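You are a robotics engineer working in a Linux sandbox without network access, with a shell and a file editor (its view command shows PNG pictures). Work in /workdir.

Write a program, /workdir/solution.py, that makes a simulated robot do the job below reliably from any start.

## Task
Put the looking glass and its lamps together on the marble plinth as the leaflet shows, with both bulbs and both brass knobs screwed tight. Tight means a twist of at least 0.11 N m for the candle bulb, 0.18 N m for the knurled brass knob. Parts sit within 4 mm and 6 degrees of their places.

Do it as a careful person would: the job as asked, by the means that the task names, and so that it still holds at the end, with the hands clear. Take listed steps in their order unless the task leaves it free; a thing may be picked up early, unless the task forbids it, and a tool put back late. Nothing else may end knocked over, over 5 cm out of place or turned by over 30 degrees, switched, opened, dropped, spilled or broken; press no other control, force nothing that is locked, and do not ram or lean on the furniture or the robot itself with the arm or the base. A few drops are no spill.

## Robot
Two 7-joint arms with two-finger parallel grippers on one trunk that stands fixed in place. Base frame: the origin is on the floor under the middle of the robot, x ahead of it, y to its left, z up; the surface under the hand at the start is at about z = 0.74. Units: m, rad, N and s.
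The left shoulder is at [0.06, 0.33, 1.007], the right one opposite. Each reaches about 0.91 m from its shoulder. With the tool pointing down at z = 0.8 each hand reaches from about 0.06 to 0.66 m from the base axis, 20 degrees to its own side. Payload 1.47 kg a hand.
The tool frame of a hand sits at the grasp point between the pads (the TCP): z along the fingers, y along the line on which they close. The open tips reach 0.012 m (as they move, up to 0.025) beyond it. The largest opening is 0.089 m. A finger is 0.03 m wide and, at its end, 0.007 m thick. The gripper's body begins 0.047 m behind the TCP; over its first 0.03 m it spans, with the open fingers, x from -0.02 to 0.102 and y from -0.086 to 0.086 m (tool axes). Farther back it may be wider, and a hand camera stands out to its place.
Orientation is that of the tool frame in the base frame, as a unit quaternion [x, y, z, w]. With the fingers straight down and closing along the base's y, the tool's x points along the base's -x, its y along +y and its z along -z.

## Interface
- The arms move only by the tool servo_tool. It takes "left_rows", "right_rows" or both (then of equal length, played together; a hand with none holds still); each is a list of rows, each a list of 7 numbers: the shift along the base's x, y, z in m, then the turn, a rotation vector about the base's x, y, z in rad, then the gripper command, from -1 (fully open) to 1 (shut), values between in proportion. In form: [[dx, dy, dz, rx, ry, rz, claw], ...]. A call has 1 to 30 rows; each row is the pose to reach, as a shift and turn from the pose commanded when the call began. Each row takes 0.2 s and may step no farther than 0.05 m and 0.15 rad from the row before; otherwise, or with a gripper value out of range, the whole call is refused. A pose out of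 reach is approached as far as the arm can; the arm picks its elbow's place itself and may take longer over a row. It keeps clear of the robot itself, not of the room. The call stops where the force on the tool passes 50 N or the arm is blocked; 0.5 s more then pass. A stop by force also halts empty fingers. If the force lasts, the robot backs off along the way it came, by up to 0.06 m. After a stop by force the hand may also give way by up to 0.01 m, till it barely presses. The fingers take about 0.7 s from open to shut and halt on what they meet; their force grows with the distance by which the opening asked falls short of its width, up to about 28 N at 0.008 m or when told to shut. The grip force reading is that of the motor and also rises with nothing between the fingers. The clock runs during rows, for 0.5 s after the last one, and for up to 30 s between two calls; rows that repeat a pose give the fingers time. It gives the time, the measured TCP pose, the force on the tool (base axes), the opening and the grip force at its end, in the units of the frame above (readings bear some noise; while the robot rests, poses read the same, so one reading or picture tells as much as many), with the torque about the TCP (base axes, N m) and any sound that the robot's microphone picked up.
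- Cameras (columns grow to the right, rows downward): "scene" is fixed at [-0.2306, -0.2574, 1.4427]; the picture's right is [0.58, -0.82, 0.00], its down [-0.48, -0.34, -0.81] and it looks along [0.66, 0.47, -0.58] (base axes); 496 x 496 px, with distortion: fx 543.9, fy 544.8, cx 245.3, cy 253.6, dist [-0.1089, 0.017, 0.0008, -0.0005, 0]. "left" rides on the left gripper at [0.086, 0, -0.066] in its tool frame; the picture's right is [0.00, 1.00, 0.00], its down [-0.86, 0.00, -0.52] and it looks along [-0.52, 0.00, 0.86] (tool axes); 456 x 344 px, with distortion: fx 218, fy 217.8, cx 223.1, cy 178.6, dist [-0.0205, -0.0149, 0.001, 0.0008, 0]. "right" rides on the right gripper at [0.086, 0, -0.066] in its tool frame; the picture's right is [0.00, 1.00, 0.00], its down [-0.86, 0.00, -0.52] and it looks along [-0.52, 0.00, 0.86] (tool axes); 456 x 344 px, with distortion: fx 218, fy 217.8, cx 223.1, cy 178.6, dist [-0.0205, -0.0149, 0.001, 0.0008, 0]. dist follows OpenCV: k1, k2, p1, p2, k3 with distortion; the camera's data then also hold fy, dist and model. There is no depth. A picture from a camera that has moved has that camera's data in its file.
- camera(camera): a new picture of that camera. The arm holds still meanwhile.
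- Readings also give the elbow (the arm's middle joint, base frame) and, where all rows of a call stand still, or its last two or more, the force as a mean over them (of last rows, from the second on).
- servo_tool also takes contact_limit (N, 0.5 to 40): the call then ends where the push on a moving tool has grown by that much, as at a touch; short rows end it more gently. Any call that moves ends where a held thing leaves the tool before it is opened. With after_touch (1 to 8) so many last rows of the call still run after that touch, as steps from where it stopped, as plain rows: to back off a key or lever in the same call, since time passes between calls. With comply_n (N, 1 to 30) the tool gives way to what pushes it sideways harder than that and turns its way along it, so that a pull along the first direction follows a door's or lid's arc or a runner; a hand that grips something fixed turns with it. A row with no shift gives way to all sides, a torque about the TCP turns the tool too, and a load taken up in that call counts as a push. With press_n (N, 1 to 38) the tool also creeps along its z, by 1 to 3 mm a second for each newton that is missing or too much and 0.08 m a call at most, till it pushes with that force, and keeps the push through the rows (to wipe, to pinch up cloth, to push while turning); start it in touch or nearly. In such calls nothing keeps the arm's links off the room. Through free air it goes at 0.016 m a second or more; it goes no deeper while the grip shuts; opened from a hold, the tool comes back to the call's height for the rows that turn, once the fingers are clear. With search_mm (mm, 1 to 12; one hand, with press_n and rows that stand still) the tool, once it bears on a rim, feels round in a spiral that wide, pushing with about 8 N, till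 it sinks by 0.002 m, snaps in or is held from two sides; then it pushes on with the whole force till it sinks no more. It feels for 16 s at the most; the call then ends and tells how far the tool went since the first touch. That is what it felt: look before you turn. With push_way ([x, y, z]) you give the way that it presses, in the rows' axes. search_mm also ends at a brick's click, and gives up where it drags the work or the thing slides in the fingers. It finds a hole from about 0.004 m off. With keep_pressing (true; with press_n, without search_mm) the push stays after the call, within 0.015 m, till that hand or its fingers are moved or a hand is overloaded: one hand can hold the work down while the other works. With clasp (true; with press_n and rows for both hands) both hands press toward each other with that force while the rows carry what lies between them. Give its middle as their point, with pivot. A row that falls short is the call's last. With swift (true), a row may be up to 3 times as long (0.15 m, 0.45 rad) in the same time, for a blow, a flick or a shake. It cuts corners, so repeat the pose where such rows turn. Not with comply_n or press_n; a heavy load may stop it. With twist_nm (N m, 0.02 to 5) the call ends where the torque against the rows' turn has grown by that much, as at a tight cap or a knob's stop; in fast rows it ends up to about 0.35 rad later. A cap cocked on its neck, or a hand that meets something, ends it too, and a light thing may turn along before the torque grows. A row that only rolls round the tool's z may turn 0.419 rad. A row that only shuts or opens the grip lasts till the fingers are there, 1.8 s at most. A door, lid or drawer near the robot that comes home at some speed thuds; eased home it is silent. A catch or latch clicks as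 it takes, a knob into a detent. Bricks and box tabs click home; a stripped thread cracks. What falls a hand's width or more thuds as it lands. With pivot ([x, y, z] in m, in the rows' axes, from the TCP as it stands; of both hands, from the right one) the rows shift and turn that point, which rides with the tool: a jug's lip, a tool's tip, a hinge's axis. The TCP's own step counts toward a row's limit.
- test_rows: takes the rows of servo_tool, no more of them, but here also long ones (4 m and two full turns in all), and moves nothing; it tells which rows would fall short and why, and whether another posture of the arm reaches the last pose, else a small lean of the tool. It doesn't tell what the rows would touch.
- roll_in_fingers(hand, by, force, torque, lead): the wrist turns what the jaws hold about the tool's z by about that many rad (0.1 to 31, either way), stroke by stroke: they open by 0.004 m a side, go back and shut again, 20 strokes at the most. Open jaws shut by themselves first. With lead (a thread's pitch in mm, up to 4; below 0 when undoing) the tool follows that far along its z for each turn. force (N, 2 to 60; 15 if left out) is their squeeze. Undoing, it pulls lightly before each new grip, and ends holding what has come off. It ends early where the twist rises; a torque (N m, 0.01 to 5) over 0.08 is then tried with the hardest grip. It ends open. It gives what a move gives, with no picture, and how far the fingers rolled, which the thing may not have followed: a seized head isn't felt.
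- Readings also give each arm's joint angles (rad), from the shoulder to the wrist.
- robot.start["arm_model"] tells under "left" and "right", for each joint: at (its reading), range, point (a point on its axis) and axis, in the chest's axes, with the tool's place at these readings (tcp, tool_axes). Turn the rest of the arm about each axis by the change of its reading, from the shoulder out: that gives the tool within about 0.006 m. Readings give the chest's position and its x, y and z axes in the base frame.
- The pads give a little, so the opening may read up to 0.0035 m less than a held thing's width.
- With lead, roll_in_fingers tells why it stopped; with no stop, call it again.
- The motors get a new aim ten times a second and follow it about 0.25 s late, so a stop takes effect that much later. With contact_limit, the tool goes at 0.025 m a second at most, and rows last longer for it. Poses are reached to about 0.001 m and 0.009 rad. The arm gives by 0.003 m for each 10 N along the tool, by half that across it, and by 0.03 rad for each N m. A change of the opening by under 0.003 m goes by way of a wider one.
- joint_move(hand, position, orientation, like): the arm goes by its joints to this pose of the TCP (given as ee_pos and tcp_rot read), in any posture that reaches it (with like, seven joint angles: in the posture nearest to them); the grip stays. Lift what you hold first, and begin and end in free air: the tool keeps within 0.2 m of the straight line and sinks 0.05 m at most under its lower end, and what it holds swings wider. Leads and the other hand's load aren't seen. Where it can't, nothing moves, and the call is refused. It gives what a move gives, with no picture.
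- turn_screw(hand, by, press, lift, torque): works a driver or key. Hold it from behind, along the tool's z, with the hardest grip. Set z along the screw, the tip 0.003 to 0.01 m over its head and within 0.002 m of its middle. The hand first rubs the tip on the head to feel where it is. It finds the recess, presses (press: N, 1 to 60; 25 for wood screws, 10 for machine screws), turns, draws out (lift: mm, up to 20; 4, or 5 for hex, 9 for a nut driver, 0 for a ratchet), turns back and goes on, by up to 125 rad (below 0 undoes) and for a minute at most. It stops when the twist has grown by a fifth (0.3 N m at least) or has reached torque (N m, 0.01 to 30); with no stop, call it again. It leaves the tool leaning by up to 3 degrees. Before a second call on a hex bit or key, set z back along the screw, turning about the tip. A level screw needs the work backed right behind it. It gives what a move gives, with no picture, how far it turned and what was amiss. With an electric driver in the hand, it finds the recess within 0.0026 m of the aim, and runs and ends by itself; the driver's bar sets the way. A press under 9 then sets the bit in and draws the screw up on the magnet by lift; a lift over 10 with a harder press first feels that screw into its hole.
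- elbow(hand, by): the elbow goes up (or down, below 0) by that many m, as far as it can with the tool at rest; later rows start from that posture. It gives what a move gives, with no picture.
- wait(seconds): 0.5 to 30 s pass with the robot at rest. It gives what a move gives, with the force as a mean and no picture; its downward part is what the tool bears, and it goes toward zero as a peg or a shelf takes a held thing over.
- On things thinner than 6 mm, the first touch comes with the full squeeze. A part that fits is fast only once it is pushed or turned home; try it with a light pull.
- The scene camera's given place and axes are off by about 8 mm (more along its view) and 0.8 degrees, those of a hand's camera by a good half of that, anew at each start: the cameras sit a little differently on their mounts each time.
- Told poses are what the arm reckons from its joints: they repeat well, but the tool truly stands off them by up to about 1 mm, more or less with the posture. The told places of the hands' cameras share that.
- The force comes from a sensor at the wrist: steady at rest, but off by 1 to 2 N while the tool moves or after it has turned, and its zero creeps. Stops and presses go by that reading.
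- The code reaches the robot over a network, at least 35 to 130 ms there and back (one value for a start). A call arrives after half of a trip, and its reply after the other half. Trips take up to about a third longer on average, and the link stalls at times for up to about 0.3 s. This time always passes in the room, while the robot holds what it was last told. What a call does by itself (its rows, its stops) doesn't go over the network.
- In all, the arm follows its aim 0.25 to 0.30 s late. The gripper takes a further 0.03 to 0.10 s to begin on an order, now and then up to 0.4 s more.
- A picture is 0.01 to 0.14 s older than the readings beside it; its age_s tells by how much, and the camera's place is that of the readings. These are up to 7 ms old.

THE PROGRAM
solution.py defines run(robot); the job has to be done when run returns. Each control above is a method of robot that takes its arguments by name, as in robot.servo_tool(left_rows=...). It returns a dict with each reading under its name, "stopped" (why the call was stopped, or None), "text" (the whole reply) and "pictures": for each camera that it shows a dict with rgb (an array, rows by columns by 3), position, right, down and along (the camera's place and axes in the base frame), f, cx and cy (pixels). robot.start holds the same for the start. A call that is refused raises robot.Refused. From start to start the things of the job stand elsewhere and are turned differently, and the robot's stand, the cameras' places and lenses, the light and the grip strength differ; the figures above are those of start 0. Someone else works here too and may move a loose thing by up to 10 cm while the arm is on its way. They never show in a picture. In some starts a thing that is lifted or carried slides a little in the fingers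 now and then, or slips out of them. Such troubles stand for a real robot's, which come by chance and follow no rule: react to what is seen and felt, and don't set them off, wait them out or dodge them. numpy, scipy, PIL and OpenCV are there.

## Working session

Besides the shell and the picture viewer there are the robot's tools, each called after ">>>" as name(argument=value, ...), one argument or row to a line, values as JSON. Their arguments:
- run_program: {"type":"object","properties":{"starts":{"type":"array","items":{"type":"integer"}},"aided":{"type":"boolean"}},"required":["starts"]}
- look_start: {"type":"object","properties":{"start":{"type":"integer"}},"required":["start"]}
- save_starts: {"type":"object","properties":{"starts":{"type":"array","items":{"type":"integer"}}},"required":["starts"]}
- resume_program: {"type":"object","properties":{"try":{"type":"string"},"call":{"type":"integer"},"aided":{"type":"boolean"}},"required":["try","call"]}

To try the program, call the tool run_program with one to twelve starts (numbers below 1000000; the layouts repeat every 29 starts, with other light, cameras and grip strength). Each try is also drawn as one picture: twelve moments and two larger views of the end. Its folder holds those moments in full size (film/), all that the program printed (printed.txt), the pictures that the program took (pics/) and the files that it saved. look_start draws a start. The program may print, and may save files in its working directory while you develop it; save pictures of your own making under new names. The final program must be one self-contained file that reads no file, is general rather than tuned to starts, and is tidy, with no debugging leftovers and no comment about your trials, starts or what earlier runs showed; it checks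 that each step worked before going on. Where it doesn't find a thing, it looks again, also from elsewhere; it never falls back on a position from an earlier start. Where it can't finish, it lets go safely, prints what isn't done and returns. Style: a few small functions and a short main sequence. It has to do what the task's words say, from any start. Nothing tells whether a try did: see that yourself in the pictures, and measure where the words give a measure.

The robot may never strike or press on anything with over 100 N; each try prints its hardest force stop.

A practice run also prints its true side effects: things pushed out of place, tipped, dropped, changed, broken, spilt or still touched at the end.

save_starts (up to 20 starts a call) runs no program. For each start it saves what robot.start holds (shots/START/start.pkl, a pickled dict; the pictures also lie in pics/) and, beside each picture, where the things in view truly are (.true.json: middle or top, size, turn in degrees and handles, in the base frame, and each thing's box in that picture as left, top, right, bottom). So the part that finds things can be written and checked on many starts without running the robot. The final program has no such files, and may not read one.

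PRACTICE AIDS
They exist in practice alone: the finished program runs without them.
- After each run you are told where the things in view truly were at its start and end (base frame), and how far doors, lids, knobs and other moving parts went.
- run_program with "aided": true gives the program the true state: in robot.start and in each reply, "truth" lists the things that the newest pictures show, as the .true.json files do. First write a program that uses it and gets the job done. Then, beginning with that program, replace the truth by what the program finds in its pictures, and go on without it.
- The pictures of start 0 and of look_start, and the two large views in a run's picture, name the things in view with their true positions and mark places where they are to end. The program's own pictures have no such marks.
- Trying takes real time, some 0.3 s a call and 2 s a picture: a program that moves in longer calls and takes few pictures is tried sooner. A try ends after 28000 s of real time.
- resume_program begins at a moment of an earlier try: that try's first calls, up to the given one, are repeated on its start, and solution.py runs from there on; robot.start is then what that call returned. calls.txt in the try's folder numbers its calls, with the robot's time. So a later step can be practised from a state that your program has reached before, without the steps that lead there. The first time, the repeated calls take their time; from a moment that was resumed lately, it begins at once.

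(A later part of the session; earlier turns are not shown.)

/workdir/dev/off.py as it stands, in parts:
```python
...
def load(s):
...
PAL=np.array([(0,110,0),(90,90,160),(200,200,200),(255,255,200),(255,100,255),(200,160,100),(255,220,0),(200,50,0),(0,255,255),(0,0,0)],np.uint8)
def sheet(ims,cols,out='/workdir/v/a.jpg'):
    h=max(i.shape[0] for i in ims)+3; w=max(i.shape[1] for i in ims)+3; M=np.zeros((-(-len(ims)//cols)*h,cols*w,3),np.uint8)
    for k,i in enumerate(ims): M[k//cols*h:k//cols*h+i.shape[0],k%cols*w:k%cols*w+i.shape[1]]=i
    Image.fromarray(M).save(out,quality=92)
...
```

>>> run_program(
  starts=[200,201,202,203,204,205,206,207,208,209,210,211],
  aided=false,
)

```text
start 200: the program ran to its end; ended at 1731 s after 757 calls; force stops 0; side effects: none; picture: runs/032_start200/film.png
truly, at the start (base frame, m): frosted lamp shade middle [0.547, -0.101, 0.805], turned 80.0 degrees; grooved post middle [0.375, 0.518, 0.758], turned -90.0 degrees; frosted lamp shade middle [0.385, -0.301, 0.797], turned -144.0 degrees; grooved post middle [0.375, 0.448, 0.758], turned -90.0 degrees; two-sided mirror pane middle [0.535, 0.453, 0.823], turned -90.0 degrees; top rail middle [0.26, 0.26, 0.756], turned -55.0 degrees; candle bulb middle [0.371, 0.151, 0.794], turned -169.0 degrees; knurled brass knob middle [0.55, 0.212, 0.762], turned 148.0 degrees; candle bulb middle [0.273, -0.148, 0.794], turned -172.0 degrees; knurled brass knob middle [0.398, -0.035, 0.762], turned -14.0 degrees; marble plinth middle [0.465, 0.168, 0.778], turned -90.0 degrees; green felt board middle [0.405, 0.168, 0.756], turned -90.0 degrees; looking glass leaflet middle [0.71, 0.188, 0.873], turned -90.0 degrees
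truly, at the end (base frame, m): frosted lamp shade middle [0.465, 0.034, 0.838], turned -117.0 degrees; grooved post middle [0.465, 0.242, 0.856], turned -93.0 degrees; frosted lamp shade middle [0.465, 0.302, 0.838], turned 129.0 degrees; grooved post middle [0.465, 0.095, 0.856], turned 88.0 degrees; two-sided mirror pane middle [0.465, 0.168, 0.853], turned 90.0 degrees; top rail middle [0.464, 0.169, 0.938], turned -89.0 degrees; candle bulb middle [0.465, 0.034, 0.836], turned 148.0 degrees; knurled brass knob middle [0.465, 0.242, 0.96], turned 168.0 degrees; candle bulb middle [0.465, 0.302, 0.836], turned 113.0 degrees; knurled brass knob middle [0.465, 0.095, 0.96], turned 29.0 degrees; pink t-shirt middle [0.684, -0.356, 0.781], its own corners (two of the hem, then the upper outer ends) [[0.765, -0.359, 0.745], [0.679, -0.379, 0.746], [0.664, -0.274, 0.755], [0.742, -0.415, 0.75]], the middle of its top edge [0.589, -0.302, 0.745], 16% lying open; small washing tub middle [0.69, -0.352, 0.785], turned 90.0 degrees; looking glass leaflet middle [0.71, 0.188, 0.873], turned -90.0 degrees
The looking glass is put together.

start 201: the program ran to its end; ended at 1796 s after 758 calls; force stops 0; side effects: none; picture: runs/032_start201/film.png
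truly, at the start (base frame, m): frosted lamp shade middle [0.489, -0.179, 0.805], turned -132.0 degrees; grooved post middle [0.375, 0.468, 0.758], turned -90.0 degrees; frosted lamp shade middle [0.333, -0.354, 0.766], turned -177.0 degrees; grooved post middle [0.375, 0.398, 0.758], turned -90.0 degrees; two-sided mirror pane middle [0.535, 0.403, 0.823], turned -90.0 degrees; top rail middle [0.303, 0.254, 0.756], turned 103.0 degrees; candle bulb middle [0.276, -0.032, 0.794], turned -6.0 degrees; knurled brass knob middle [0.252, -0.258, 0.762], turned 73.0 degrees; candle bulb middle [0.329, -0.099, 0.794], turned 159.0 degrees; knurled brass knob middle [0.231, -0.174, 0.754], turned 100.0 degrees; marble plinth middle [0.465, 0.118, 0.778], turned -90.0 degrees; green felt board middle [0.405, 0.118, 0.756], turned -90.0 degrees; looking glass leaflet middle [0.736, 0.134, 0.873], turned -91.0 degrees; pink t-shirt middle [0.684, -0.406, 0.781], its own corners (two of the hem, then the upper outer ends) [[0.765, -0.409, 0.745], [0.679, -0.429, 0.746], [0.664, -0.324, 0.755], [0.742, -0.465, 0.75]], the middle of its top edge [0.589, -0.352, 0.745], 16% lying open; small washing tub middle [0.69, -0.402, 0.785], turned 90.0 degrees
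truly, at the end (base frame, m): frosted lamp shade middle [0.465, -0.016, 0.838], turned -57.0 degrees; grooved post middle [0.464, 0.192, 0.856], turned -93.0 degrees; frosted lamp shade middle [0.465, 0.253, 0.838], turned 168.0 degrees; grooved post middle [0.465, 0.044, 0.856], turned 89.0 degrees; two-sided mirror pane middle [0.465, 0.119, 0.853], turned 90.0 degrees; top rail middle [0.464, 0.118, 0.938], turned 91.0 degrees; candle bulb middle [0.464, 0.252, 0.837], turned 162.0 degrees; knurled brass knob middle [0.464, 0.192, 0.96], turned -90.0 degrees; candle bulb middle [0.465, -0.016, 0.836], turned -95.0 degrees; knurled brass knob middle [0.465, 0.044, 0.96], turned -99.0 degrees; pink t-shirt middle [0.684, -0.406, 0.781], its own corners (two of the hem, then the upper outer ends) [[0.765, -0.409, 0.745], [0.679, -0.429, 0.746], [0.664, -0.324, 0.755], [0.742, -0.465, 0.75]], the middle of its top edge [0.589, -0.352, 0.745], 16% lying open; small washing tub middle [0.69, -0.402, 0.785], turned 90.0 degrees; looking glass leaflet middle [0.736, 0.134, 0.873], turned -91.0 degrees
Trying again: the rail is not where it was seen.
The looking glass is put together.

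start 202: the program ran to its end; ended at 1777 s after 770 calls; force stops 0; side effects: none; picture: runs/032_start202/film.png
truly, at the start (base frame, m): frosted lamp shade middle [0.409, 0.039, 0.805], turned -169.0 degrees; grooved post middle [0.525, 0.568, 0.758], turned -90.0 degrees; frosted lamp shade middle [0.598, -0.251, 0.797], turned 168.0 degrees; grooved post middle [0.525, 0.498, 0.758], turned -90.0 degrees; two-sided mirror pane middle [0.685, 0.503, 0.823], turned -90.0 degrees; top rail middle [0.446, 0.16, 0.756], turned -1.0 degrees; candle bulb middle [0.587, -0.029, 0.794], turned 152.0 degrees; knurled brass knob middle [0.706, 0.33, 0.762], turned -90.0 degrees; candle bulb middle [0.663, -0.13, 0.794], turned -127.0 degrees; knurled brass knob middle [0.711, 0.256, 0.762], turned 9.0 degrees; green felt board middle [0.555, 0.218, 0.756], turned -90.0 degrees; marble plinth middle [0.615, 0.218, 0.778], turned -90.0 degrees
truly, at the end (base frame, m): frosted lamp shade middle [0.616, 0.084, 0.838], turned -78.0 degrees; grooved post middle [0.615, 0.293, 0.856], turned -93.0 degrees; frosted lamp shade middle [0.615, 0.352, 0.838], turned -146.0 degrees; grooved post middle [0.615, 0.144, 0.856], turned 88.0 degrees; two-sided mirror pane middle [0.615, 0.219, 0.853], turned 90.0 degrees; top rail middle [0.614, 0.217, 0.938], turned -89.0 degrees; candle bulb middle [0.615, 0.085, 0.837], turned 155.0 degrees; knurled brass knob middle [0.615, 0.293, 0.96], turned 94.0 degrees; candle bulb middle [0.614, 0.353, 0.836], turned 107.0 degrees; knurled brass knob middle [0.615, 0.144, 0.96], turned -103.0 degrees; pink t-shirt middle [0.834, -0.306, 0.781], its own corners (two of the hem, then the upper outer ends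) [[0.915, -0.31, 0.745], [0.829, -0.329, 0.746], [0.813, -0.224, 0.755], [0.892, -0.365, 0.75]], the middle of its top edge [0.739, -0.253, 0.745], 16% lying open; marble plinth middle [0.615, 0.219, 0.778], turned -90.0 degrees; looking glass leaflet middle [0.884, 0.287, 0.873], turned -86.0 degrees; small washing tub middle [0.84, -0.302, 0.785], turned 90.0 degrees; green felt board middle [0.555, 0.218, 0.756], turned -90.0 degrees
Trying again: the knob slipped out of the fingers.
The looking glass is put together.

start 203: the program ran to its end; ended at 1489 s after 613 calls; force stops 0; side effects: none; picture: runs/032_start203/film.png
truly, at the start (base frame, m): frosted lamp shade middle [0.326, 0.123, 0.805], turned -113.0 degrees; grooved post middle [0.375, 0.568, 0.758], turned -90.0 degrees; frosted lamp shade middle [0.413, 0.0, 0.805], turned 95.0 degrees; grooved post middle [0.375, 0.498, 0.758], turned -90.0 degrees; two-sided mirror pane middle [0.535, 0.503, 0.823], turned -90.0 degrees; top rail middle [0.36, 0.276, 0.756], turned 102.0 degrees; candle bulb middle [0.546, 0.178, 0.794], turned 65.0 degrees; knurled brass knob middle [0.391, -0.141, 0.762], turned -78.0 degrees; candle bulb middle [0.269, -0.183, 0.786], turned -145.0 degrees; knurled brass knob middle [0.46, -0.083, 0.762], turned -58.0 degrees; marble plinth middle [0.465, 0.218, 0.778], turned -90.0 degrees; green felt board middle [0.405, 0.218, 0.756], turned -90.0 degrees; looking glass leaflet middle [0.719, 0.194, 0.873], turned -96.0 degrees; pink t-shirt middle [0.684, -0.306, 0.781], its own corners (two of the hem, then the upper outer ends) [[0.765, -0.31, 0.745], [0.679, -0.329, 0.746], [0.663, -0.224, 0.755], [0.742, -0.365, 0.75]], the middle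 of its top edge [0.589, -0.253, 0.745], 16% lying open; small washing tub middle [0.69, -0.302, 0.785], turned 90.0 degrees
truly, at the end (base frame, m): frosted lamp shade middle [0.466, 0.352, 0.838], turned 97.0 degrees; grooved post middle [0.465, 0.292, 0.856], turned -93.0 degrees; frosted lamp shade middle [0.465, 0.084, 0.838], turned -100.0 degrees; grooved post middle [0.465, 0.145, 0.856], turned 88.0 degrees; two-sided mirror pane middle [0.465, 0.218, 0.853], turned 90.0 degrees; top rail middle [0.465, 0.218, 0.938], turned 91.0 degrees; candle bulb middle [0.465, 0.084, 0.837], turned -68.0 degrees; knurled brass knob middle [0.465, 0.292, 0.96], turned 125.0 degrees; candle bulb middle [0.465, 0.352, 0.837], turned -22.0 degrees; knurled brass knob middle [0.465, 0.145, 0.96], turned -90.0 degrees; pink t-shirt middle [0.684, -0.306, 0.781], its own corners (two of the hem, then the upper outer ends) [[0.765, -0.31, 0.745], [0.679, -0.329, 0.746], [0.663, -0.224, 0.755], [0.742, -0.365, 0.75]], the middle of its top edge [0.589, -0.253, 0.745], 16% lying open; small washing tub middle [0.69, -0.302, 0.785], turned 90.0 degrees; looking glass leaflet middle [0.719, 0.194, 0.873], turned -96.0 degrees; marble plinth middle [0.465, 0.218, 0.778], turned -90.0 degrees
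truly, parts that move: pedal bin lid turns from 0 (shut) to 94 (open) degrees: -0 at the start, -0 to -0 on the way, -0 at the end
The looking glass is put together.

start 204: the program ran to its end; ended at 1721 s after 741 calls; force stops 0; side effects: none; picture: runs/032_start204/film.png
truly, at the start (base frame, m): frosted lamp shade middle [0.3, -0.028, 0.805], turned -118.0 degrees; grooved post middle [0.425, 0.468, 0.758], turned -90.0 degrees; frosted lamp shade middle [0.547, -0.119, 0.805], turned 111.0 degrees; grooved post middle [0.425, 0.398, 0.758], turned -90.0 degrees; two-sided mirror pane middle [0.585, 0.403, 0.823], turned -90.0 degrees; top rail middle [0.374, 0.136, 0.756], turned -139.0 degrees; candle bulb middle [0.411, -0.068, 0.794], turned -88.0 degrees; knurled brass knob middle [0.481, -0.241, 0.762], turned -143.0 degrees; candle bulb middle [0.607, -0.237, 0.794], turned 45.0 degrees; knurled brass knob middle [0.405, -0.344, 0.752], turned -73.0 degrees; marble plinth middle [0.515, 0.118, 0.778], turned -90.0 degrees; green felt board middle [0.455, 0.118, 0.756], turned -90.0 degrees; looking glass leaflet middle [0.766, 0.057, 0.873], turned -94.0 degrees
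truly, at the end (base frame, m): frosted lamp shade middle [0.516, 0.252, 0.838], turned -89.0 degrees; grooved post middle [0.515, 0.192, 0.856], turned -93.0 degrees; frosted lamp shade middle [0.515, -0.016, 0.838], turned -158.0 degrees; grooved post middle [0.515, 0.045, 0.856], turned 88.0 degrees; two-sided mirror pane middle [0.515, 0.118, 0.853], turned -90.0 degrees; top rail middle [0.515, 0.119, 0.938], turned 91.0 degrees; candle bulb middle [0.515, -0.016, 0.836], turned -87.0 degrees; knurled brass knob middle [0.515, 0.045, 0.96], turned 153.0 degrees; candle bulb middle [0.515, 0.252, 0.837], turned -72.0 degrees; knurled brass knob middle [0.515, 0.191, 0.96], turned -9.0 degrees; pink t-shirt middle [0.734, -0.406, 0.781], its own corners (two of the hem, then the upper outer ends) [[0.815, -0.409, 0.745], [0.729, -0.429, 0.746], [0.714, -0.324, 0.755], [0.792, -0.465, 0.75]], the middle of its top edge [0.639, -0.352, 0.745], 16% lying open; small washing tub middle [0.74, -0.402, 0.785], turned 90.0 degrees
truly, parts that move: pedal bin lid turns from 0 (shut) to 94 (open) degrees: -0 at the start, -0 to -0 on the way, -0 at the end
The looking glass is put together.

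start 205: the program ran to its end; ended at 1956 s after 906 calls; force stops 0; side effects: none; picture: runs/032_start205/film.png
truly, at the start (base frame, m): frosted lamp shade middle [0.596, -0.119, 0.805], turned 92.0 degrees; grooved post middle [0.425, 0.468, 0.758], turned -90.0 degrees; frosted lamp shade middle [0.466, -0.231, 0.805], turned 48.0 degrees; grooved post middle [0.425, 0.398, 0.758], turned -90.0 degrees; two-sided mirror pane middle [0.585, 0.403, 0.823], turned -90.0 degrees; top rail middle [0.319, 0.164, 0.756], turned 84.0 degrees; candle bulb middle [0.622, -0.22, 0.786], turned -73.0 degrees; knurled brass knob middle [0.478, -0.09, 0.762], turned -22.0 degrees; candle bulb middle [0.298, -0.209, 0.794], turned -125.0 degrees; knurled brass knob middle [0.394, 0.116, 0.762], turned 72.0 degrees; marble plinth middle [0.515, 0.118, 0.778], turned -90.0 degrees; green felt board middle [0.455, 0.118, 0.756], turned -90.0 degrees; looking glass leaflet middle [0.779, 0.179, 0.873], turned -99.0 degrees
truly, at the end (base frame, m): frosted lamp shade middle [0.516, -0.015, 0.838], turned -41.0 degrees; grooved post middle [0.515, 0.192, 0.856], turned -93.0 degrees; frosted lamp shade middle [0.515, 0.252, 0.838], turned -58.0 degrees; grooved post middle [0.515, 0.044, 0.856], turned 88.0 degrees; two-sided mirror pane middle [0.515, 0.118, 0.853], turned -90.0 degrees; top rail middle [0.514, 0.117, 0.938], turned 90.0 degrees; candle bulb middle [0.515, -0.016, 0.836], turned 2.0 degrees; knurled brass knob middle [0.515, 0.044, 0.96], turned 19.0 degrees; candle bulb middle [0.515, 0.252, 0.837], turned -33.0 degrees; knurled brass knob middle [0.515, 0.192, 0.96], turned 156.0 degrees; pink t-shirt middle [0.734, -0.406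, 0.781], its own corners (two of the hem, then the upper outer ends) [[0.815, -0.409, 0.745], [0.729, -0.429, 0.746], [0.714, -0.324, 0.755], [0.792, -0.465, 0.75]], the middle of its top edge [0.639, -0.352, 0.745], 16% lying open; small washing tub middle [0.74, -0.402, 0.785], turned 90.0 degrees; looking glass leaflet middle [0.779, 0.179, 0.873], turned -99.0 degrees
truly, parts that move: pedal bin lid turns from 0 (shut) to 94 (open) degrees: -0 at the start, -0 to -0 on the way, -0 at the end
Trying again: the shade does not go into its place.
Trying again: the knob slipped out of the fingers.
The looking glass is put together.

start 206: the program ran to its end; ended at 2167 s after 985 calls; force stops 0; side effects: none; picture: runs/032_start206/film.png
truly, at the start (base frame, m): frosted lamp shade middle [0.514, -0.304, 0.766], turned 172.0 degrees; grooved post middle [0.525, 0.518, 0.758], turned -90.0 degrees; frosted lamp shade middle [0.621, -0.113, 0.805], turned -117.0 degrees; grooved post middle [0.525, 0.448, 0.758], turned -90.0 degrees; two-sided mirror pane middle [0.685, 0.453, 0.823], turned -90.0 degrees; top rail middle [0.461, 0.16, 0.756], turned -35.0 degrees; candle bulb middle [0.695, 0.153, 0.794], turned -107.0 degrees; knurled brass knob middle [0.492, 0.026, 0.762], turned -132.0 degrees; candle bulb middle [0.743, -0.106, 0.758], turned -78.0 degrees; knurled brass knob middle [0.504, -0.111, 0.762], turned 154.0 degrees; green felt board middle [0.555, 0.168, 0.756], turned -90.0 degrees; marble plinth middle [0.615, 0.168, 0.778], turned -90.0 degrees
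truly, at the end (base frame, m): frosted lamp shade middle [0.615, 0.301, 0.838], turned 169.0 degrees; grooved post middle [0.615, 0.242, 0.856], turned -93.0 degrees; frosted lamp shade middle [0.615, 0.034, 0.838], turned 79.0 degrees; grooved post middle [0.615, 0.095, 0.856], turned 88.0 degrees; two-sided mirror pane middle [0.615, 0.168, 0.853], turned 90.0 degrees; top rail middle [0.614, 0.168, 0.938], turned -89.0 degrees; candle bulb middle [0.615, 0.034, 0.837], turned 137.0 degrees; knurled brass knob middle [0.615, 0.095, 0.96], turned 86.0 degrees; candle bulb middle [0.615, 0.302, 0.837], turned 63.0 degrees; knurled brass knob middle [0.615, 0.242, 0.96], turned -178.0 degrees; pink t-shirt middle [0.834, -0.356, 0.781], its own corners (two of the hem, then the upper outer ends) [[0.915, -0.359, 0.745], [0.829, -0.379, 0.746], [0.814, -0.274, 0.755], [0.892, -0.415, 0.75]], the middle of its top edge [0.739, -0.302, 0.745], 16% lying open; small washing tub middle [0.84, -0.352, 0.785], turned 90.0 degrees; marble plinth middle [0.615, 0.168, 0.778], turned -90.0 degrees; looking glass leaflet middle [0.872, 0.214, 0.873], turned -90.0 degrees
truly, parts that move: pedal bin lid turns from 0 (shut) to 94 (open) degrees: -0 at the start, -0 to -0 on the way, -0 at the end
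Trying again: the shade does not go into its place.
Trying again: the post is not where it was seen.
The looking glass is put together.

start 207: the program ran to its end; ended at 1772 s after 734 calls; force stops 0; side effects: none; picture: runs/032_start207/film.png
truly, at the start (base frame, m): frosted lamp shade middle [0.297, -0.116, 0.805], turned -145.0 degrees; grooved post middle [0.425, 0.468, 0.758], turned -90.0 degrees; frosted lamp shade middle [0.425, -0.051, 0.805], turned -173.0 degrees; grooved post middle [0.425, 0.398, 0.758], turned -90.0 degrees; two-sided mirror pane middle [0.585, 0.403, 0.823], turned -90.0 degrees; top rail middle [0.351, 0.132, 0.756], turned -140.0 degrees; candle bulb middle [0.402, -0.189, 0.794], turned -127.0 degrees; knurled brass knob middle [0.368, 0.262, 0.762], turned -167.0 degrees; candle bulb middle [0.462, -0.154, 0.794], turned 70.0 degrees; knurled brass knob middle [0.419, -0.259, 0.762], turned -144.0 degrees; marble plinth middle [0.515, 0.118, 0.778], turned -90.0 degrees; green felt board middle [0.455, 0.118, 0.756], turned -90.0 degrees; looking glass leaflet middle [0.778, 0.147, 0.873], turned -81.0 degrees
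truly, at the end (base frame, m): frosted lamp shade middle [0.516, 0.252, 0.838], turned -86.0 degrees; grooved post middle [0.515, 0.193, 0.856], turned -93.0 degrees; frosted lamp shade middle [0.515, -0.016, 0.838], turned -23.0 degrees; grooved post middle [0.515, 0.045, 0.856], turned 88.0 degrees; two-sided mirror pane middle [0.515, 0.119, 0.853], turned -90.0 degrees; top rail middle [0.514, 0.12, 0.938], turned 90.0 degrees; candle bulb middle [0.515, 0.253, 0.836], turned -156.0 degrees; knurled brass knob middle [0.515, 0.045, 0.96], turned 84.0 degrees; candle bulb middle [0.515, -0.015, 0.837], turned 87.0 degrees; knurled brass knob middle [0.515, 0.193, 0.96], turned -35.0 degrees; pink t-shirt middle [0.734, -0.406, 0.781], its own corners (two of the hem, then the upper outer ends) [[0.815, -0.409, 0.745], [0.729, -0.429, 0.746], [0.714, -0.324, 0.755], [0.792, -0.465, 0.75]], the middle of its top edge [0.639, -0.352, 0.745], 16% lying open; small washing tub middle [0.74, -0.402, 0.785], turned 90.0 degrees; looking glass leaflet middle [0.778, 0.147, 0.873], turned -81.0 degrees
truly, parts that move: pedal bin lid turns from 0 (shut) to 94 (open) degrees: -0 at the start, -0 to -0 on the way, -0 at the end
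Trying again: the post does not go into its place.
The looking glass is put together.

start 208: the program ran to its end; ended at 1691 s after 721 calls; force stops 0; side effects: none; picture: runs/032_start208/film.png
truly, at the start (base frame, m): frosted lamp shade middle [0.543, -0.122, 0.805], turned 165.0 degrees; grooved post middle [0.425, 0.518, 0.758], turned -90.0 degrees; frosted lamp shade middle [0.377, 0.066, 0.805], turned -56.0 degrees; grooved post middle [0.425, 0.448, 0.758], turned -90.0 degrees; two-sided mirror pane middle [0.585, 0.453, 0.823], turned -90.0 degrees; top rail middle [0.341, 0.335, 0.756], turned 4.0 degrees; candle bulb middle [0.48, -0.267, 0.757], turned 28.0 degrees; knurled brass knob middle [0.463, 0.379, 0.762], turned 36.0 degrees; candle bulb middle [0.281, 0.032, 0.786], turned -73.0 degrees; knurled brass knob middle [0.302, 0.192, 0.762], turned 6.0 degrees; marble plinth middle [0.515, 0.168, 0.778], turned -90.0 degrees; green felt board middle [0.455, 0.168, 0.756], turned -90.0 degrees; looking glass leaflet middle [0.748, 0.056, 0.873], turned -87.0 degrees; pink t-shirt middle [0.734, -0.356, 0.781], its own corners (two of the hem, then the upper outer ends) [[0.815, -0.359, 0.745], [0.729, -0.379, 0.746], [0.714, -0.274, 0.755], [0.792, -0.415, 0.75]], the middle of its top edge [0.639, -0.302, 0.745], 16% lying open; small washing tub middle [0.74, -0.352, 0.785], turned 90.0 degrees
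truly, at the end (base frame, m): frosted lamp shade middle [0.515, 0.303, 0.838], turned 15.0 degrees; grooved post middle [0.515, 0.242, 0.856], turned -93.0 degrees; frosted lamp shade middle [0.515, 0.034, 0.838], turned 78.0 degrees; grooved post middle [0.515, 0.095, 0.856], turned 88.0 degrees; two-sided mirror pane middle [0.515, 0.169, 0.853], turned -90.0 degrees; top rail middle [0.514, 0.168, 0.938], turned -89.0 degrees; candle bulb middle [0.515, 0.302, 0.837], turned -47.0 degrees; knurled brass knob middle [0.515, 0.242, 0.96], turned 120.0 degrees; candle bulb middle [0.515, 0.034, 0.836], turned -176.0 degrees; knurled brass knob middle [0.515, 0.095, 0.96], turned -57.0 degrees; pink t-shirt middle [0.734, -0.356, 0.781], its own corners (two of the hem, then the upper outer ends) [[0.815, -0.359, 0.745], [0.729, -0.379, 0.746], [0.714, -0.274, 0.755], [0.792, -0.415, 0.75]], the middle of its top edge [0.639, -0.302, 0.745], 16% lying open; small washing tub middle [0.74, -0.352, 0.785], turned 90.0 degrees; marble plinth middle [0.515, 0.168, 0.778], turned -90.0 degrees
truly, parts that move: pedal bin lid turns from 0 (shut) to 94 (open) degrees: -0 at the start, -0 to -0 on the way, -0 at the end
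The looking glass is put together.

start 209: the program ran to its end; ended at 2288 s after 1019 calls; force stops 0; side effects: none; picture: runs/032_start209/film.png
truly, at the start (base frame, m): frosted lamp shade middle [0.264, 0.027, 0.805], turned -49.0 degrees; grooved post middle [0.375, 0.568, 0.758], turned -90.0 degrees; frosted lamp shade middle [0.409, -0.273, 0.766], turned 9.0 degrees; grooved post middle [0.375, 0.498, 0.758], turned -90.0 degrees; two-sided mirror pane middle [0.535, 0.503, 0.823], turned -90.0 degrees; top rail middle [0.254, 0.212, 0.756], turned 77.0 degrees; candle bulb middle [0.32, -0.199, 0.756], turned 17.0 degrees; knurled brass knob middle [0.446, 0.429, 0.762], turned 18.0 degrees; candle bulb middle [0.464, -0.027, 0.794], turned -133.0 degrees; knurled brass knob middle [0.624, 0.213, 0.755], turned 71.0 degrees; marble plinth middle [0.465, 0.218, 0.778], turned -90.0 degrees; green felt board middle [0.405, 0.218, 0.756], turned -90.0 degrees; looking glass leaflet middle [0.734, 0.22, 0.873], turned -94.0 degrees
truly, at the end (base frame, m): frosted lamp shade middle [0.465, 0.084, 0.838], turned -128.0 degrees; grooved post middle [0.465, 0.292, 0.856], turned -93.0 degrees; frosted lamp shade middle [0.466, 0.352, 0.838], turned 48.0 degrees; grooved post middle [0.464, 0.144, 0.856], turned 89.0 degrees; two-sided mirror pane middle [0.465, 0.218, 0.853], turned -90.0 degrees; top rail middle [0.464, 0.217, 0.938], turned -90.0 degrees; candle bulb middle [0.465, 0.352, 0.837], turned -62.0 degrees; knurled brass knob middle [0.465, 0.292, 0.96], turned -19.0 degrees; candle bulb middle [0.464, 0.084, 0.837], turned 128.0 degrees; knurled brass knob middle [0.464, 0.144, 0.96], turned -150.0 degrees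; pink t-shirt middle [0.681, -0.304, 0.781], its own corners (two of the hem, then the upper outer ends) [[0.762, -0.304, 0.745], [0.677, -0.327, 0.746], [0.656, -0.223, 0.755], [0.741, -0.36, 0.75]], the middle of its top edge [0.583, -0.255, 0.746], 16% lying open; small washing tub middle [0.687, -0.3, 0.785], turned 93.0 degrees; looking glass leaflet middle [0.734, 0.22, 0.873], turned -94.0 degrees; marble plinth middle [0.465, 0.218, 0.778], turned -90.0 degrees
Trying again: the bulb is not where it was seen.
Trying again: the bulb is not where it was seen.
The looking glass is put together.

start 210: the program ran to its end; ended at 1360 s after 779 calls; force stops 0; side effects: none; picture: runs/032_start210/film.png
truly, at the start (base frame, m): frosted lamp shade middle [0.545, -0.103, 0.805], turned -136.0 degrees; grooved post middle [0.375, 0.468, 0.758], turned -90.0 degrees; frosted lamp shade middle [0.408, -0.235, 0.805], turned 23.0 degrees; grooved post middle [0.375, 0.398, 0.758], turned -90.0 degrees; two-sided mirror pane middle [0.535, 0.403, 0.823], turned -90.0 degrees; top rail middle [0.298, 0.248, 0.756], turned -99.0 degrees; candle bulb middle [0.221, 0.12, 0.786], turned 129.0 degrees; knurled brass knob middle [0.389, 0.249, 0.762], turned 121.0 degrees; candle bulb middle [0.315, -0.235, 0.794], turned 14.0 degrees; knurled brass knob middle [0.382, -0.332, 0.754], turned -121.0 degrees; marble plinth middle [0.465, 0.118, 0.778], turned -90.0 degrees; green felt board middle [0.405, 0.118, 0.756], turned -90.0 degrees; looking glass leaflet middle [0.742, 0.102, 0.873], turned -101.0 degrees; pink t-shirt middle [0.684, -0.406, 0.781], its own corners (two of the hem, then the upper outer ends) [[0.765, -0.409, 0.745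], [0.679, -0.429, 0.746], [0.664, -0.324, 0.755], [0.742, -0.465, 0.75]], the middle of its top edge [0.589, -0.352, 0.745], 16% lying open
truly, at the end (base frame, m): frosted lamp shade middle [0.545, -0.103, 0.805], turned -136.0 degrees; grooved post middle [0.375, 0.468, 0.758], turned -90.0 degrees; frosted lamp shade middle [0.408, -0.235, 0.805], turned 23.0 degrees; grooved post middle [0.375, 0.398, 0.758], turned -90.0 degrees; two-sided mirror pane middle [0.535, 0.403, 0.823], turned -90.0 degrees; top rail middle [0.298, 0.248, 0.756], turned -99.0 degrees; candle bulb middle [0.398, 0.091, 0.766], turned 166.0 degrees; knurled brass knob middle [0.3, 0.009, 0.762], turned -152.0 degrees; candle bulb middle [0.465, -0.016, 0.836], turned 29.0 degrees; knurled brass knob middle [0.382, -0.332, 0.754], turned -121.0 degrees; pink t-shirt middle [0.684, -0.406, 0.781], its own corners (two of the hem, then the upper outer ends) [[0.765, -0.409, 0.745], [0.679, -0.429, 0.746], [0.664, -0.324, 0.755], [0.742, -0.465, 0.75]], the middle of its top edge [0.589, -0.352, 0.745], 16% lying open; small washing tub middle [0.69, -0.402, 0.785], turned 90.0 degrees
Trying again: the bulb does not go into its place.
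Trying again: the hand met something on its way to the bulb.
Trying again: the hand met something on its way to the bulb.
Trying again: the hand met something on its way to the bulb.
Trying again: the hand met something on its way to the bulb.
Trying again: the hand met something on its way to the bulb.
Trying again: there is no way to take the bulb.
Trying again: there is no way to take the bulb.
Trying again: there is no way to take the bulb.
Trying again: there is no way to take the bulb.
Trying again: there is no way to take the bulb.
Trying again: there is no way to take the bulb.
Trying again: there is no way to take the bulb.
Not done: the bulb could not be fitted; a bulb is not fitted; a shade is not fitted; a shade is not fitted; a post is not fitted; a post is not fitted; a pane is not fitted; a rail is not fitted; a knob is not fitted; a knob is not fitted.

start 211: the program ran to its end; ended at 1732 s after 743 calls; force stops 0; side effects: none; picture: runs/032_start211/film.png
truly, at the start (base frame, m): frosted lamp shade middle [0.433, -0.184, 0.805], turned -13.0 degrees; grooved post middle [0.425, 0.468, 0.758], turned -90.0 degrees; frosted lamp shade middle [0.58, -0.173, 0.805], turned 135.0 degrees; grooved post middle [0.425, 0.398, 0.758], turned -90.0 degrees; two-sided mirror pane middle [0.585, 0.403, 0.823], turned -90.0 degrees; top rail middle [0.414, 0.21, 0.756], turned -92.0 degrees; candle bulb middle [0.403, -0.279, 0.786], turned 70.0 degrees; knurled brass knob middle [0.398, 0.0, 0.762], turned -152.0 degrees; candle bulb middle [0.309, -0.164, 0.794], turned -141.0 degrees; knurled brass knob middle [0.352, 0.059, 0.762], turned 170.0 degrees; marble plinth middle [0.515, 0.118, 0.778], turned -90.0 degrees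; green felt board middle [0.455, 0.118, 0.756], turned -90.0 degrees; looking glass leaflet middle [0.773, 0.219, 0.873], turned -84.0 degrees; pink t-shirt middle [0.734, -0.406, 0.781], its own corners (two of the hem, then the upper outer ends) [[0.815, -0.409, 0.745], [0.729, -0.429, 0.746], [0.714, -0.324, 0.755], [0.792, -0.465, 0.75]], the middle of its top edge [0.639, -0.352, 0.745], 16% lying open
truly, at the end (base frame, m): frosted lamp shade middle [0.514, 0.253, 0.838], turned 62.0 degrees; grooved post middle [0.515, 0.191, 0.856], turned -92.0 degrees; frosted lamp shade middle [0.515, -0.016, 0.838], turned -82.0 degrees; grooved post middle [0.515, 0.045, 0.856], turned 88.0 degrees; two-sided mirror pane middle [0.515, 0.118, 0.853], turned 90.0 degrees; top rail middle [0.515, 0.118, 0.938], turned 91.0 degrees; candle bulb middle [0.515, 0.252, 0.837], turned 133.0 degrees; knurled brass knob middle [0.516, 0.045, 0.96], turned 98.0 degrees; candle bulb middle [0.515, -0.016, 0.836], turned 43.0 degrees; knurled brass knob middle [0.515, 0.191, 0.96], turned -109.0 degrees; pink t-shirt middle [0.734, -0.406, 0.781], its own corners (two of the hem, then the upper outer ends) [[0.815, -0.409, 0.745], [0.729, -0.429, 0.746], [0.714, -0.324, 0.755], [0.792, -0.465, 0.75]], the middle of its top edge [0.639, -0.352, 0.745], 16% lying open; small washing tub middle [0.74, -0.402, 0.785], turned 90.0 degrees; looking glass leaflet middle [0.773, 0.219, 0.873], turned -84.0 degrees
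Trying again: the post slipped out of the fingers.
The looking glass is put together.
```

```bash
cd /workdir; ls runs/032_start210 runs/032_start210/film; ls runs/032_start210/pics | wc -l; ls runs/032_start210/pics | head; head -c 1500 runs/032_start210/calls.txt
```

```text
runs/032_start210:
calls.txt
film
film.png
pics
printed.txt
solution.py

runs/032_start210/film:
00_0s.png
01_40s.png
02_81s.png
03_141s.png
04_200s.png
05_280s.png
06_457s.png
07_627s.png
08_879s.png
09_1029s.png
10_1204s.png
11_1360s.png
348
000_left.json
000_left.png
000_right.json
000_right.png
000_scene.json
000_scene.png
011_left.json
011_left.png
015_left.json
015_left.png
1 2.4 s servo_tool
2 4.2 s joint_move
3 6.6 s servo_tool
4 8.6 s joint_move
5 11.5 s joint_move
6 14.6 s joint_move
7 16.4 s joint_move
8 17.4 s wait
9 17.5 s camera
10 19.1 s joint_move
11 20.2 s wait
12 20.2 s camera
13 22.1 s joint_move
14 23.1 s wait
15 23.2 s camera
16 24.6 s joint_move
17 25.7 s wait
18 25.8 s camera
19 27.1 s joint_move
20 28.1 s wait
21 28.2 s camera
22 29.5 s joint_move
23 30.5 s wait
24 30.6 s camera
25 34.8 s joint_move
26 35.8 s wait
27 35.9 s camera
28 38.7 s joint_move
29 39.7 s wait
30 39.8 s camera
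31 42.4 s joint_move
32 43.5 s wait
33 43.5 s camera
34 46.2 s joint_move
35 47.2 s wait
36 47.3 s camera
37 50.6 s joint_move
38 54.2 s joint_move
39 55.6 s joint_move
40 58.6 s joint_move
41 59.6 s wait
42 59.7 s camera
43 61.9 s joint_move
44 62.9 s wait
45 63.0 s camera
46 65.3 s joint_move
47 66.4 s wait
48 66.4 s camera
49 68.7 s joint_move
50 69.7 s wait
51 69.8 s camera
52 71.9 s joint_move
53 73.0 s wait
54 73.0 s camera
55 75.2 s joint_move
56 76.2 s wait
57 76.3 s camera
58 80.8 s joint_move
59 81.9 s wait
60 81.9 s camera
61 84.5 s joint_move
62 85.6 s wait
63 85.6 s camera
64 88.2 s joint_move
65 89.3 s wait
66 89.4 s camera
67 92.0 s joint_move
68 93.0 s wait
69 93.1 s camera
70 124.6 s joint_move
71 127.8 s joint_move
72 129.6 s servo_tool
73 130.6 s wait
74 130.7 s camera
75 133.3 s joint_move
76 134.4 s wait
77 134.4 s camera
78 137.1 s joint_move
79 138.1 s wait
80 138.2 s camera
81 140.8 s joint_move
82 141.9 s wait
83 141.9 s cam
```

View /workdir/runs/032_start210/film.png

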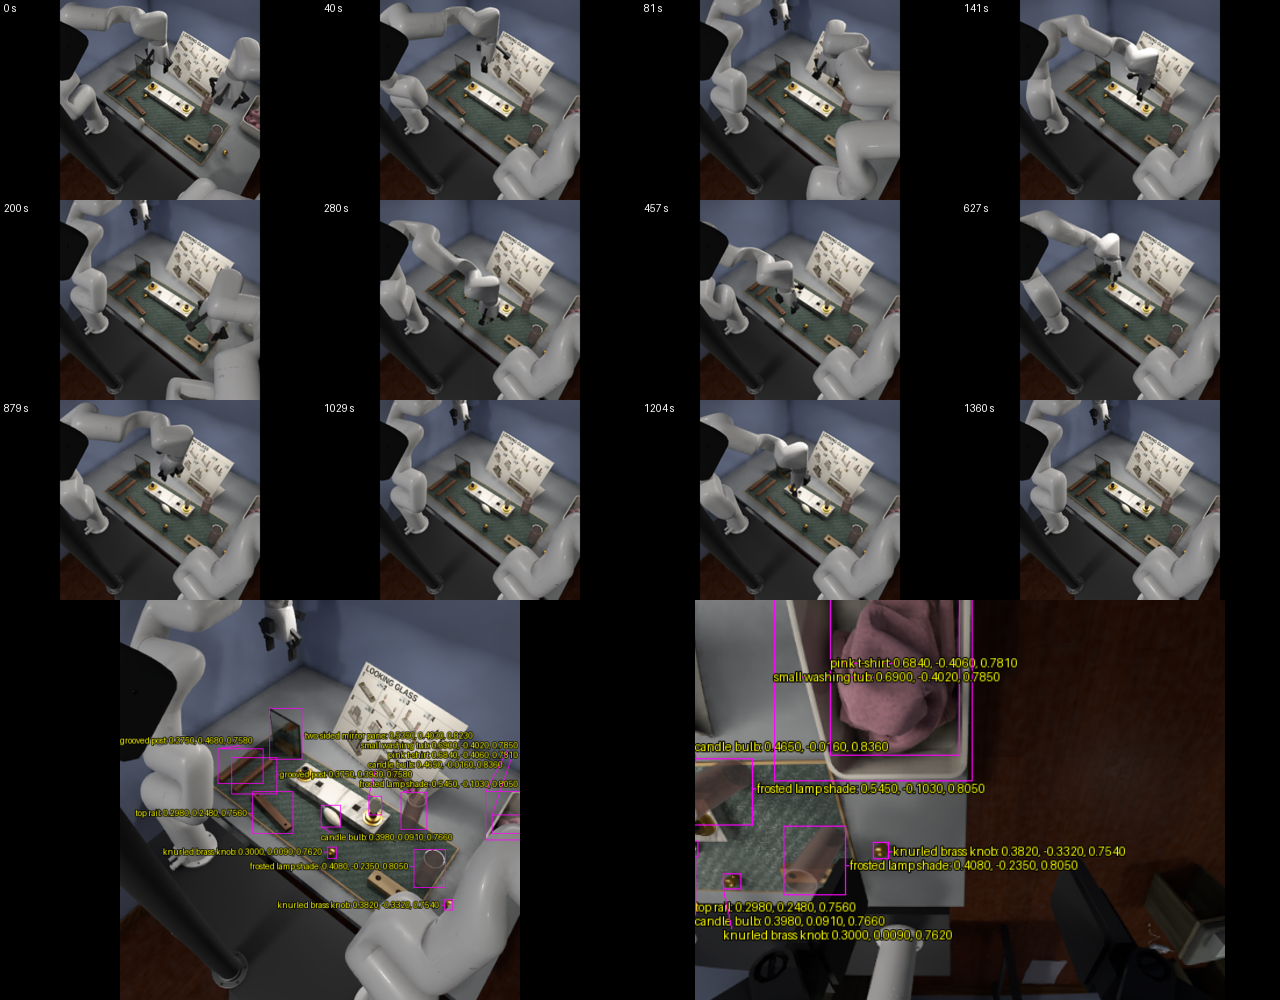

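```bash
cd /workdir && cat runs/032_start210/pics/011_left.json | head -c 900; echo; python - <<'E'
import glob, json, os, numpy as np
calls={int(l.split()[0]):l.split()[1:] for l in open('runs/032_start210/calls.txt')}
for f in sorted(glob.glob('runs/032_start210/pics/*.json'), key=lambda f:int(os.path.basename(f).split('_')[0]))[3:100]:
    j=json.load(open(f)); print(os.path.basename(f)[:-5], np.round(j['position'],2), end=' | ')
print()
print([ (k,v[0]) for k,v in calls.items() if v[2]=='camera'][:100])
E
```

```text
{"position": [0.4858, 0.1016, 1.146], "right": [0.0006, -1.0, -0.0036], "down": [-0.9611, -0.0015, 0.2759], "along": [-0.2759, 0.0033, -0.9611], "f": 218.0, "cx": 223.1, "cy": 178.6, "fy": 217.8, "dist": [-0.0205, -0.0149, 0.001, 0.0008, 0], "model": "radial", "age_s": 0.048}
011_left [0.49 0.1  1.15] | 015_left [0.59 0.14 1.16] | 018_left [0.59 0.32 1.16] | 022_left [0.59 0.5  1.16] | 025_left [0.51 0.47 1.15] | 028_left [0.49 0.3  1.15] | 032_left [0.37 0.1  1.12] | 035_left [0.48 0.05 1.12] | 039_left [0.54 0.16 1.12] | 043_left [0.43 0.21 1.12] | 051_right [0.49 0.03 1.15] | 054_right [ 0.49 -0.15  1.15] | 058_right [ 0.49 -0.33  1.15] | 061_right [ 0.65 -0.32  1.16] | 065_right [ 0.65 -0.16  1.16] | 068_right [0.65 0.   1.16] | 072_right [0.35 0.   1.12] | 075_right [0.44 0.08 1.12] | 079_right [ 0.52 -0.01  1.12] | 082_right [ 0.43 -0.09  1.12] | 088_left [0.38 0.01 0.97] | 092_left [ 0.48 -0.07  0.97] | 095_left [0.55 0.03 0.97] | 099_left [0.45 0.11 0.97] | 105_left [0.42 0.29 1.  ] | 108_left [0.54 0.26 1.  ] | 111_left [0.51 0.14 1.  ] | 115_left [0.39 0.18 1.  ] | 123_right [ 0.26 -0.36  0.97] | 126_right [ 0.44 -0.29  0.97] | 129_right [ 0.37 -0.11  0.97] | 133_right [ 0.19 -0.18  0.97] | 142_left [ 0.23 -0.18  0.92] | 146_left [ 0.23 -0.18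  0.86] | 165_left [0.32 0.15 0.97] | 169_left [ 0.44 -0.01  0.97] | 172_left [ 0.28 -0.12  0.97] | 175_left [0.17 0.03 0.97] | 182_left [ 0.22 -0.01  0.94] | 186_left [ 0.22 -0.01  0.88] | 201_left [ 0.4  -0.07  0.92] | 204_left [ 0.4  -0.07  0.97] | 209_left [0.27 0.18 1.12] | 215_left [0.46 0.13 1.  ] | 218_left [0.51 0.32 1.  ] | 221_left [0.32 0.37 1.  ] | 228_left [0.47 0.25 0.91] | 232_left [0.47 0.25 0.85] | 251_left [0.24 0.26 0.97] | 255_left [0.36 0.1  0.97] | 258_left [ 0.22 -0.01  0.97] | 261_left [0.14 0.14 0.97] | 269_right [0.28 0.18 0.93] | 273_right [0.28 0.18 0.87] | 291_left [0.19 0.08 0.98] | 294_left [ 0.34 -0.04  0.98] | 297_left [0.47 0.1  0.98] | 300_left [0.32 0.23 0.98] | 307_left [0.33 0.18 0.94] | 311_left [0.33 0.18 0.88] | 385_left [0.32 0.23 0.98] | 388_left [0.47 0.1  0.98] | 391_left [ 0.34 -0.05  0.98] | 395_left [0.19 0.08 0.98] | 400_left [0.26 0.06 0.98] | 403_left [ 0.42 -0.05  0.98] | 406_left [0.53 0.1  0.98] | 409_left [0.38 0.22 0.98] | 417_right [ 0.37 -0.03  0.85] | 426_left [0.41 0.15 0.92] | 434_right [ 0.46 -0.01  1.15] | 438_right [ 0.46 -0.18  1.15] | 441_right [ 0.46 -0.36  1.15] | 444_right [ 0.63 -0.35  1.16] | 447_right [ 0.63 -0.19  1.16] | 450_right [ 0.63 -0.03  1.16] | 455_left [0.46 0.07 1.15] | 458_left [0.56 0.11 1.16] | 461_left [0.56 0.29 1.16] | 464_left [0.56 0.47 1.16] | 467_left [0.48 0.44 1.15] | 470_left [0.46 0.27 1.15] | 476_left [0.26 0.06 0.98] | 479_left [ 0.42 -0.05  0.98] | 482_left [0.53 0.1  0.98] | 485_left [0.38 0.22 0.98] | 491_left [ 0.38 -0.01  0.88] | 499_left [0.38 0.03 0.92] | 507_left [0.26 0.06 0.98] | 510_left [ 0.42 -0.05  0.98] | 513_left [0.53 0.1  0.98] | 516_left [0.38 0.22 0.98] | 522_left [0.41 0.15 0.92] | 530_left [0.42 0.19 0.88] | 538_left [0.38 0.22 0.98] | 541_left [0.53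 0.1  0.98] | 544_left [ 0.42 -0.05  0.98] | 
[(9, '17.5'), (12, '20.2'), (15, '23.2'), (18, '25.8'), (21, '28.2'), (24, '30.6'), (27, '35.9'), (30, '39.8'), (33, '43.5'), (36, '47.3'), (42, '59.7'), (45, '63.0'), (48, '66.4'), (51, '69.8'), (54, '73.0'), (57, '76.3'), (60, '81.9'), (63, '85.6'), (66, '89.4'), (69, '93.1'), (74, '130.7'), (77, '134.4'), (80, '138.2'), (83, '141.9'), (88, '149.2'), (91, '153.2'), (94, '156.9'), (97, '160.6'), (103, '178.1'), (106, '181.8'), (109, '185.3'), (112, '189.1'), (119, '211.4'), (123, '216.6'), (140, '245.9'), (143, '249.6'), (146, '253.2'), (149, '256.9'), (155, '271.8'), (159, '276.9'), (171, '371.4'), (174, '374.1'), (179, '385.7'), (184, '393.9'), (187, '397.3'), (190, '401.0'), (196, '419.0'), (200, '424.1'), (218, '454.8'), (221, '458.5'), (224, '462.0'), (227, '466.1'), (234, '482.1'), (238, '487.4'), (255, '517.1'), (258, '520.8'), (261, '524.3'), (264, '528.1'), (270, '541.6'), (274, '546.7'), (345, '649.7'), (348, '653.5'), (351, '657.0'), (354, '660.7'), (359, '671.2'), (362, '675.0'), (365, '678.5'), (368, '682.2'), (375, '701.7'), (384, '719.9'), (392, '734.0'), (395, '737.2'), (398, '739.9'), (401, '743.2'), (404, '746.3'), (407, '748.6'), (412, '755.5'), (415, '758.1'), (418, '761.7'), (421, '764.2'), (424, '766.7'), (427, '769.2'), (432, '794.1'), (435, '797.9'), (438, '801.4'), (441, '805.1'), (447, '823.0'), (454, '834.7'), (462, '846.5'), (465, '850.2'), (468, '853.8'), (471, '857.7'), (477, '871.6'), (484, '883.6'), (492, '895.2'), (495, '898.9'), (498, '902.5'), (501, '906.2'), (507, '921.1'), (516, '938.3')]
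```

```bash
cd /workdir && cat > dev/ps.py <<'E'
import sys, glob, cv2, numpy as np
d=sys.argv[1]; ids=sys.argv[2].split(','); cols=int(sys.argv[3]) if len(sys.argv)>3 else 3
ims=[]
for i in ids:
    f=glob.glob(f'/workdir/runs/{d}/pics/{int(i):03d}_*.png')[0] if not i.startswith('f') else sorted(glob.glob(f'/workdir/runs/{d}/film/*.png'))[int(i[1:])]
    im=cv2.imread(f); im=cv2.resize(im,(456,344)) if im.shape[0]!=344 and not all(x.startswith('f') for x in ids) else im
    cv2.putText(im,f.split('/')[-1][:-4],(5,18),0,0.55,(0,255,255),2); ims.append(im)
while len(ims)%cols: ims.append(np.zeros_like(ims[0]))
cv2.imwrite('/workdir/v/a.jpg',np.vstack([np.hstack(ims[i:i+cols]) for i in range(0,len(ims),cols)]),[1,88])
E
mkdir -p v; python dev/ps.py 032_start210 297,307,311,385,388,400,417,426,499
```

```text
(no output)
```

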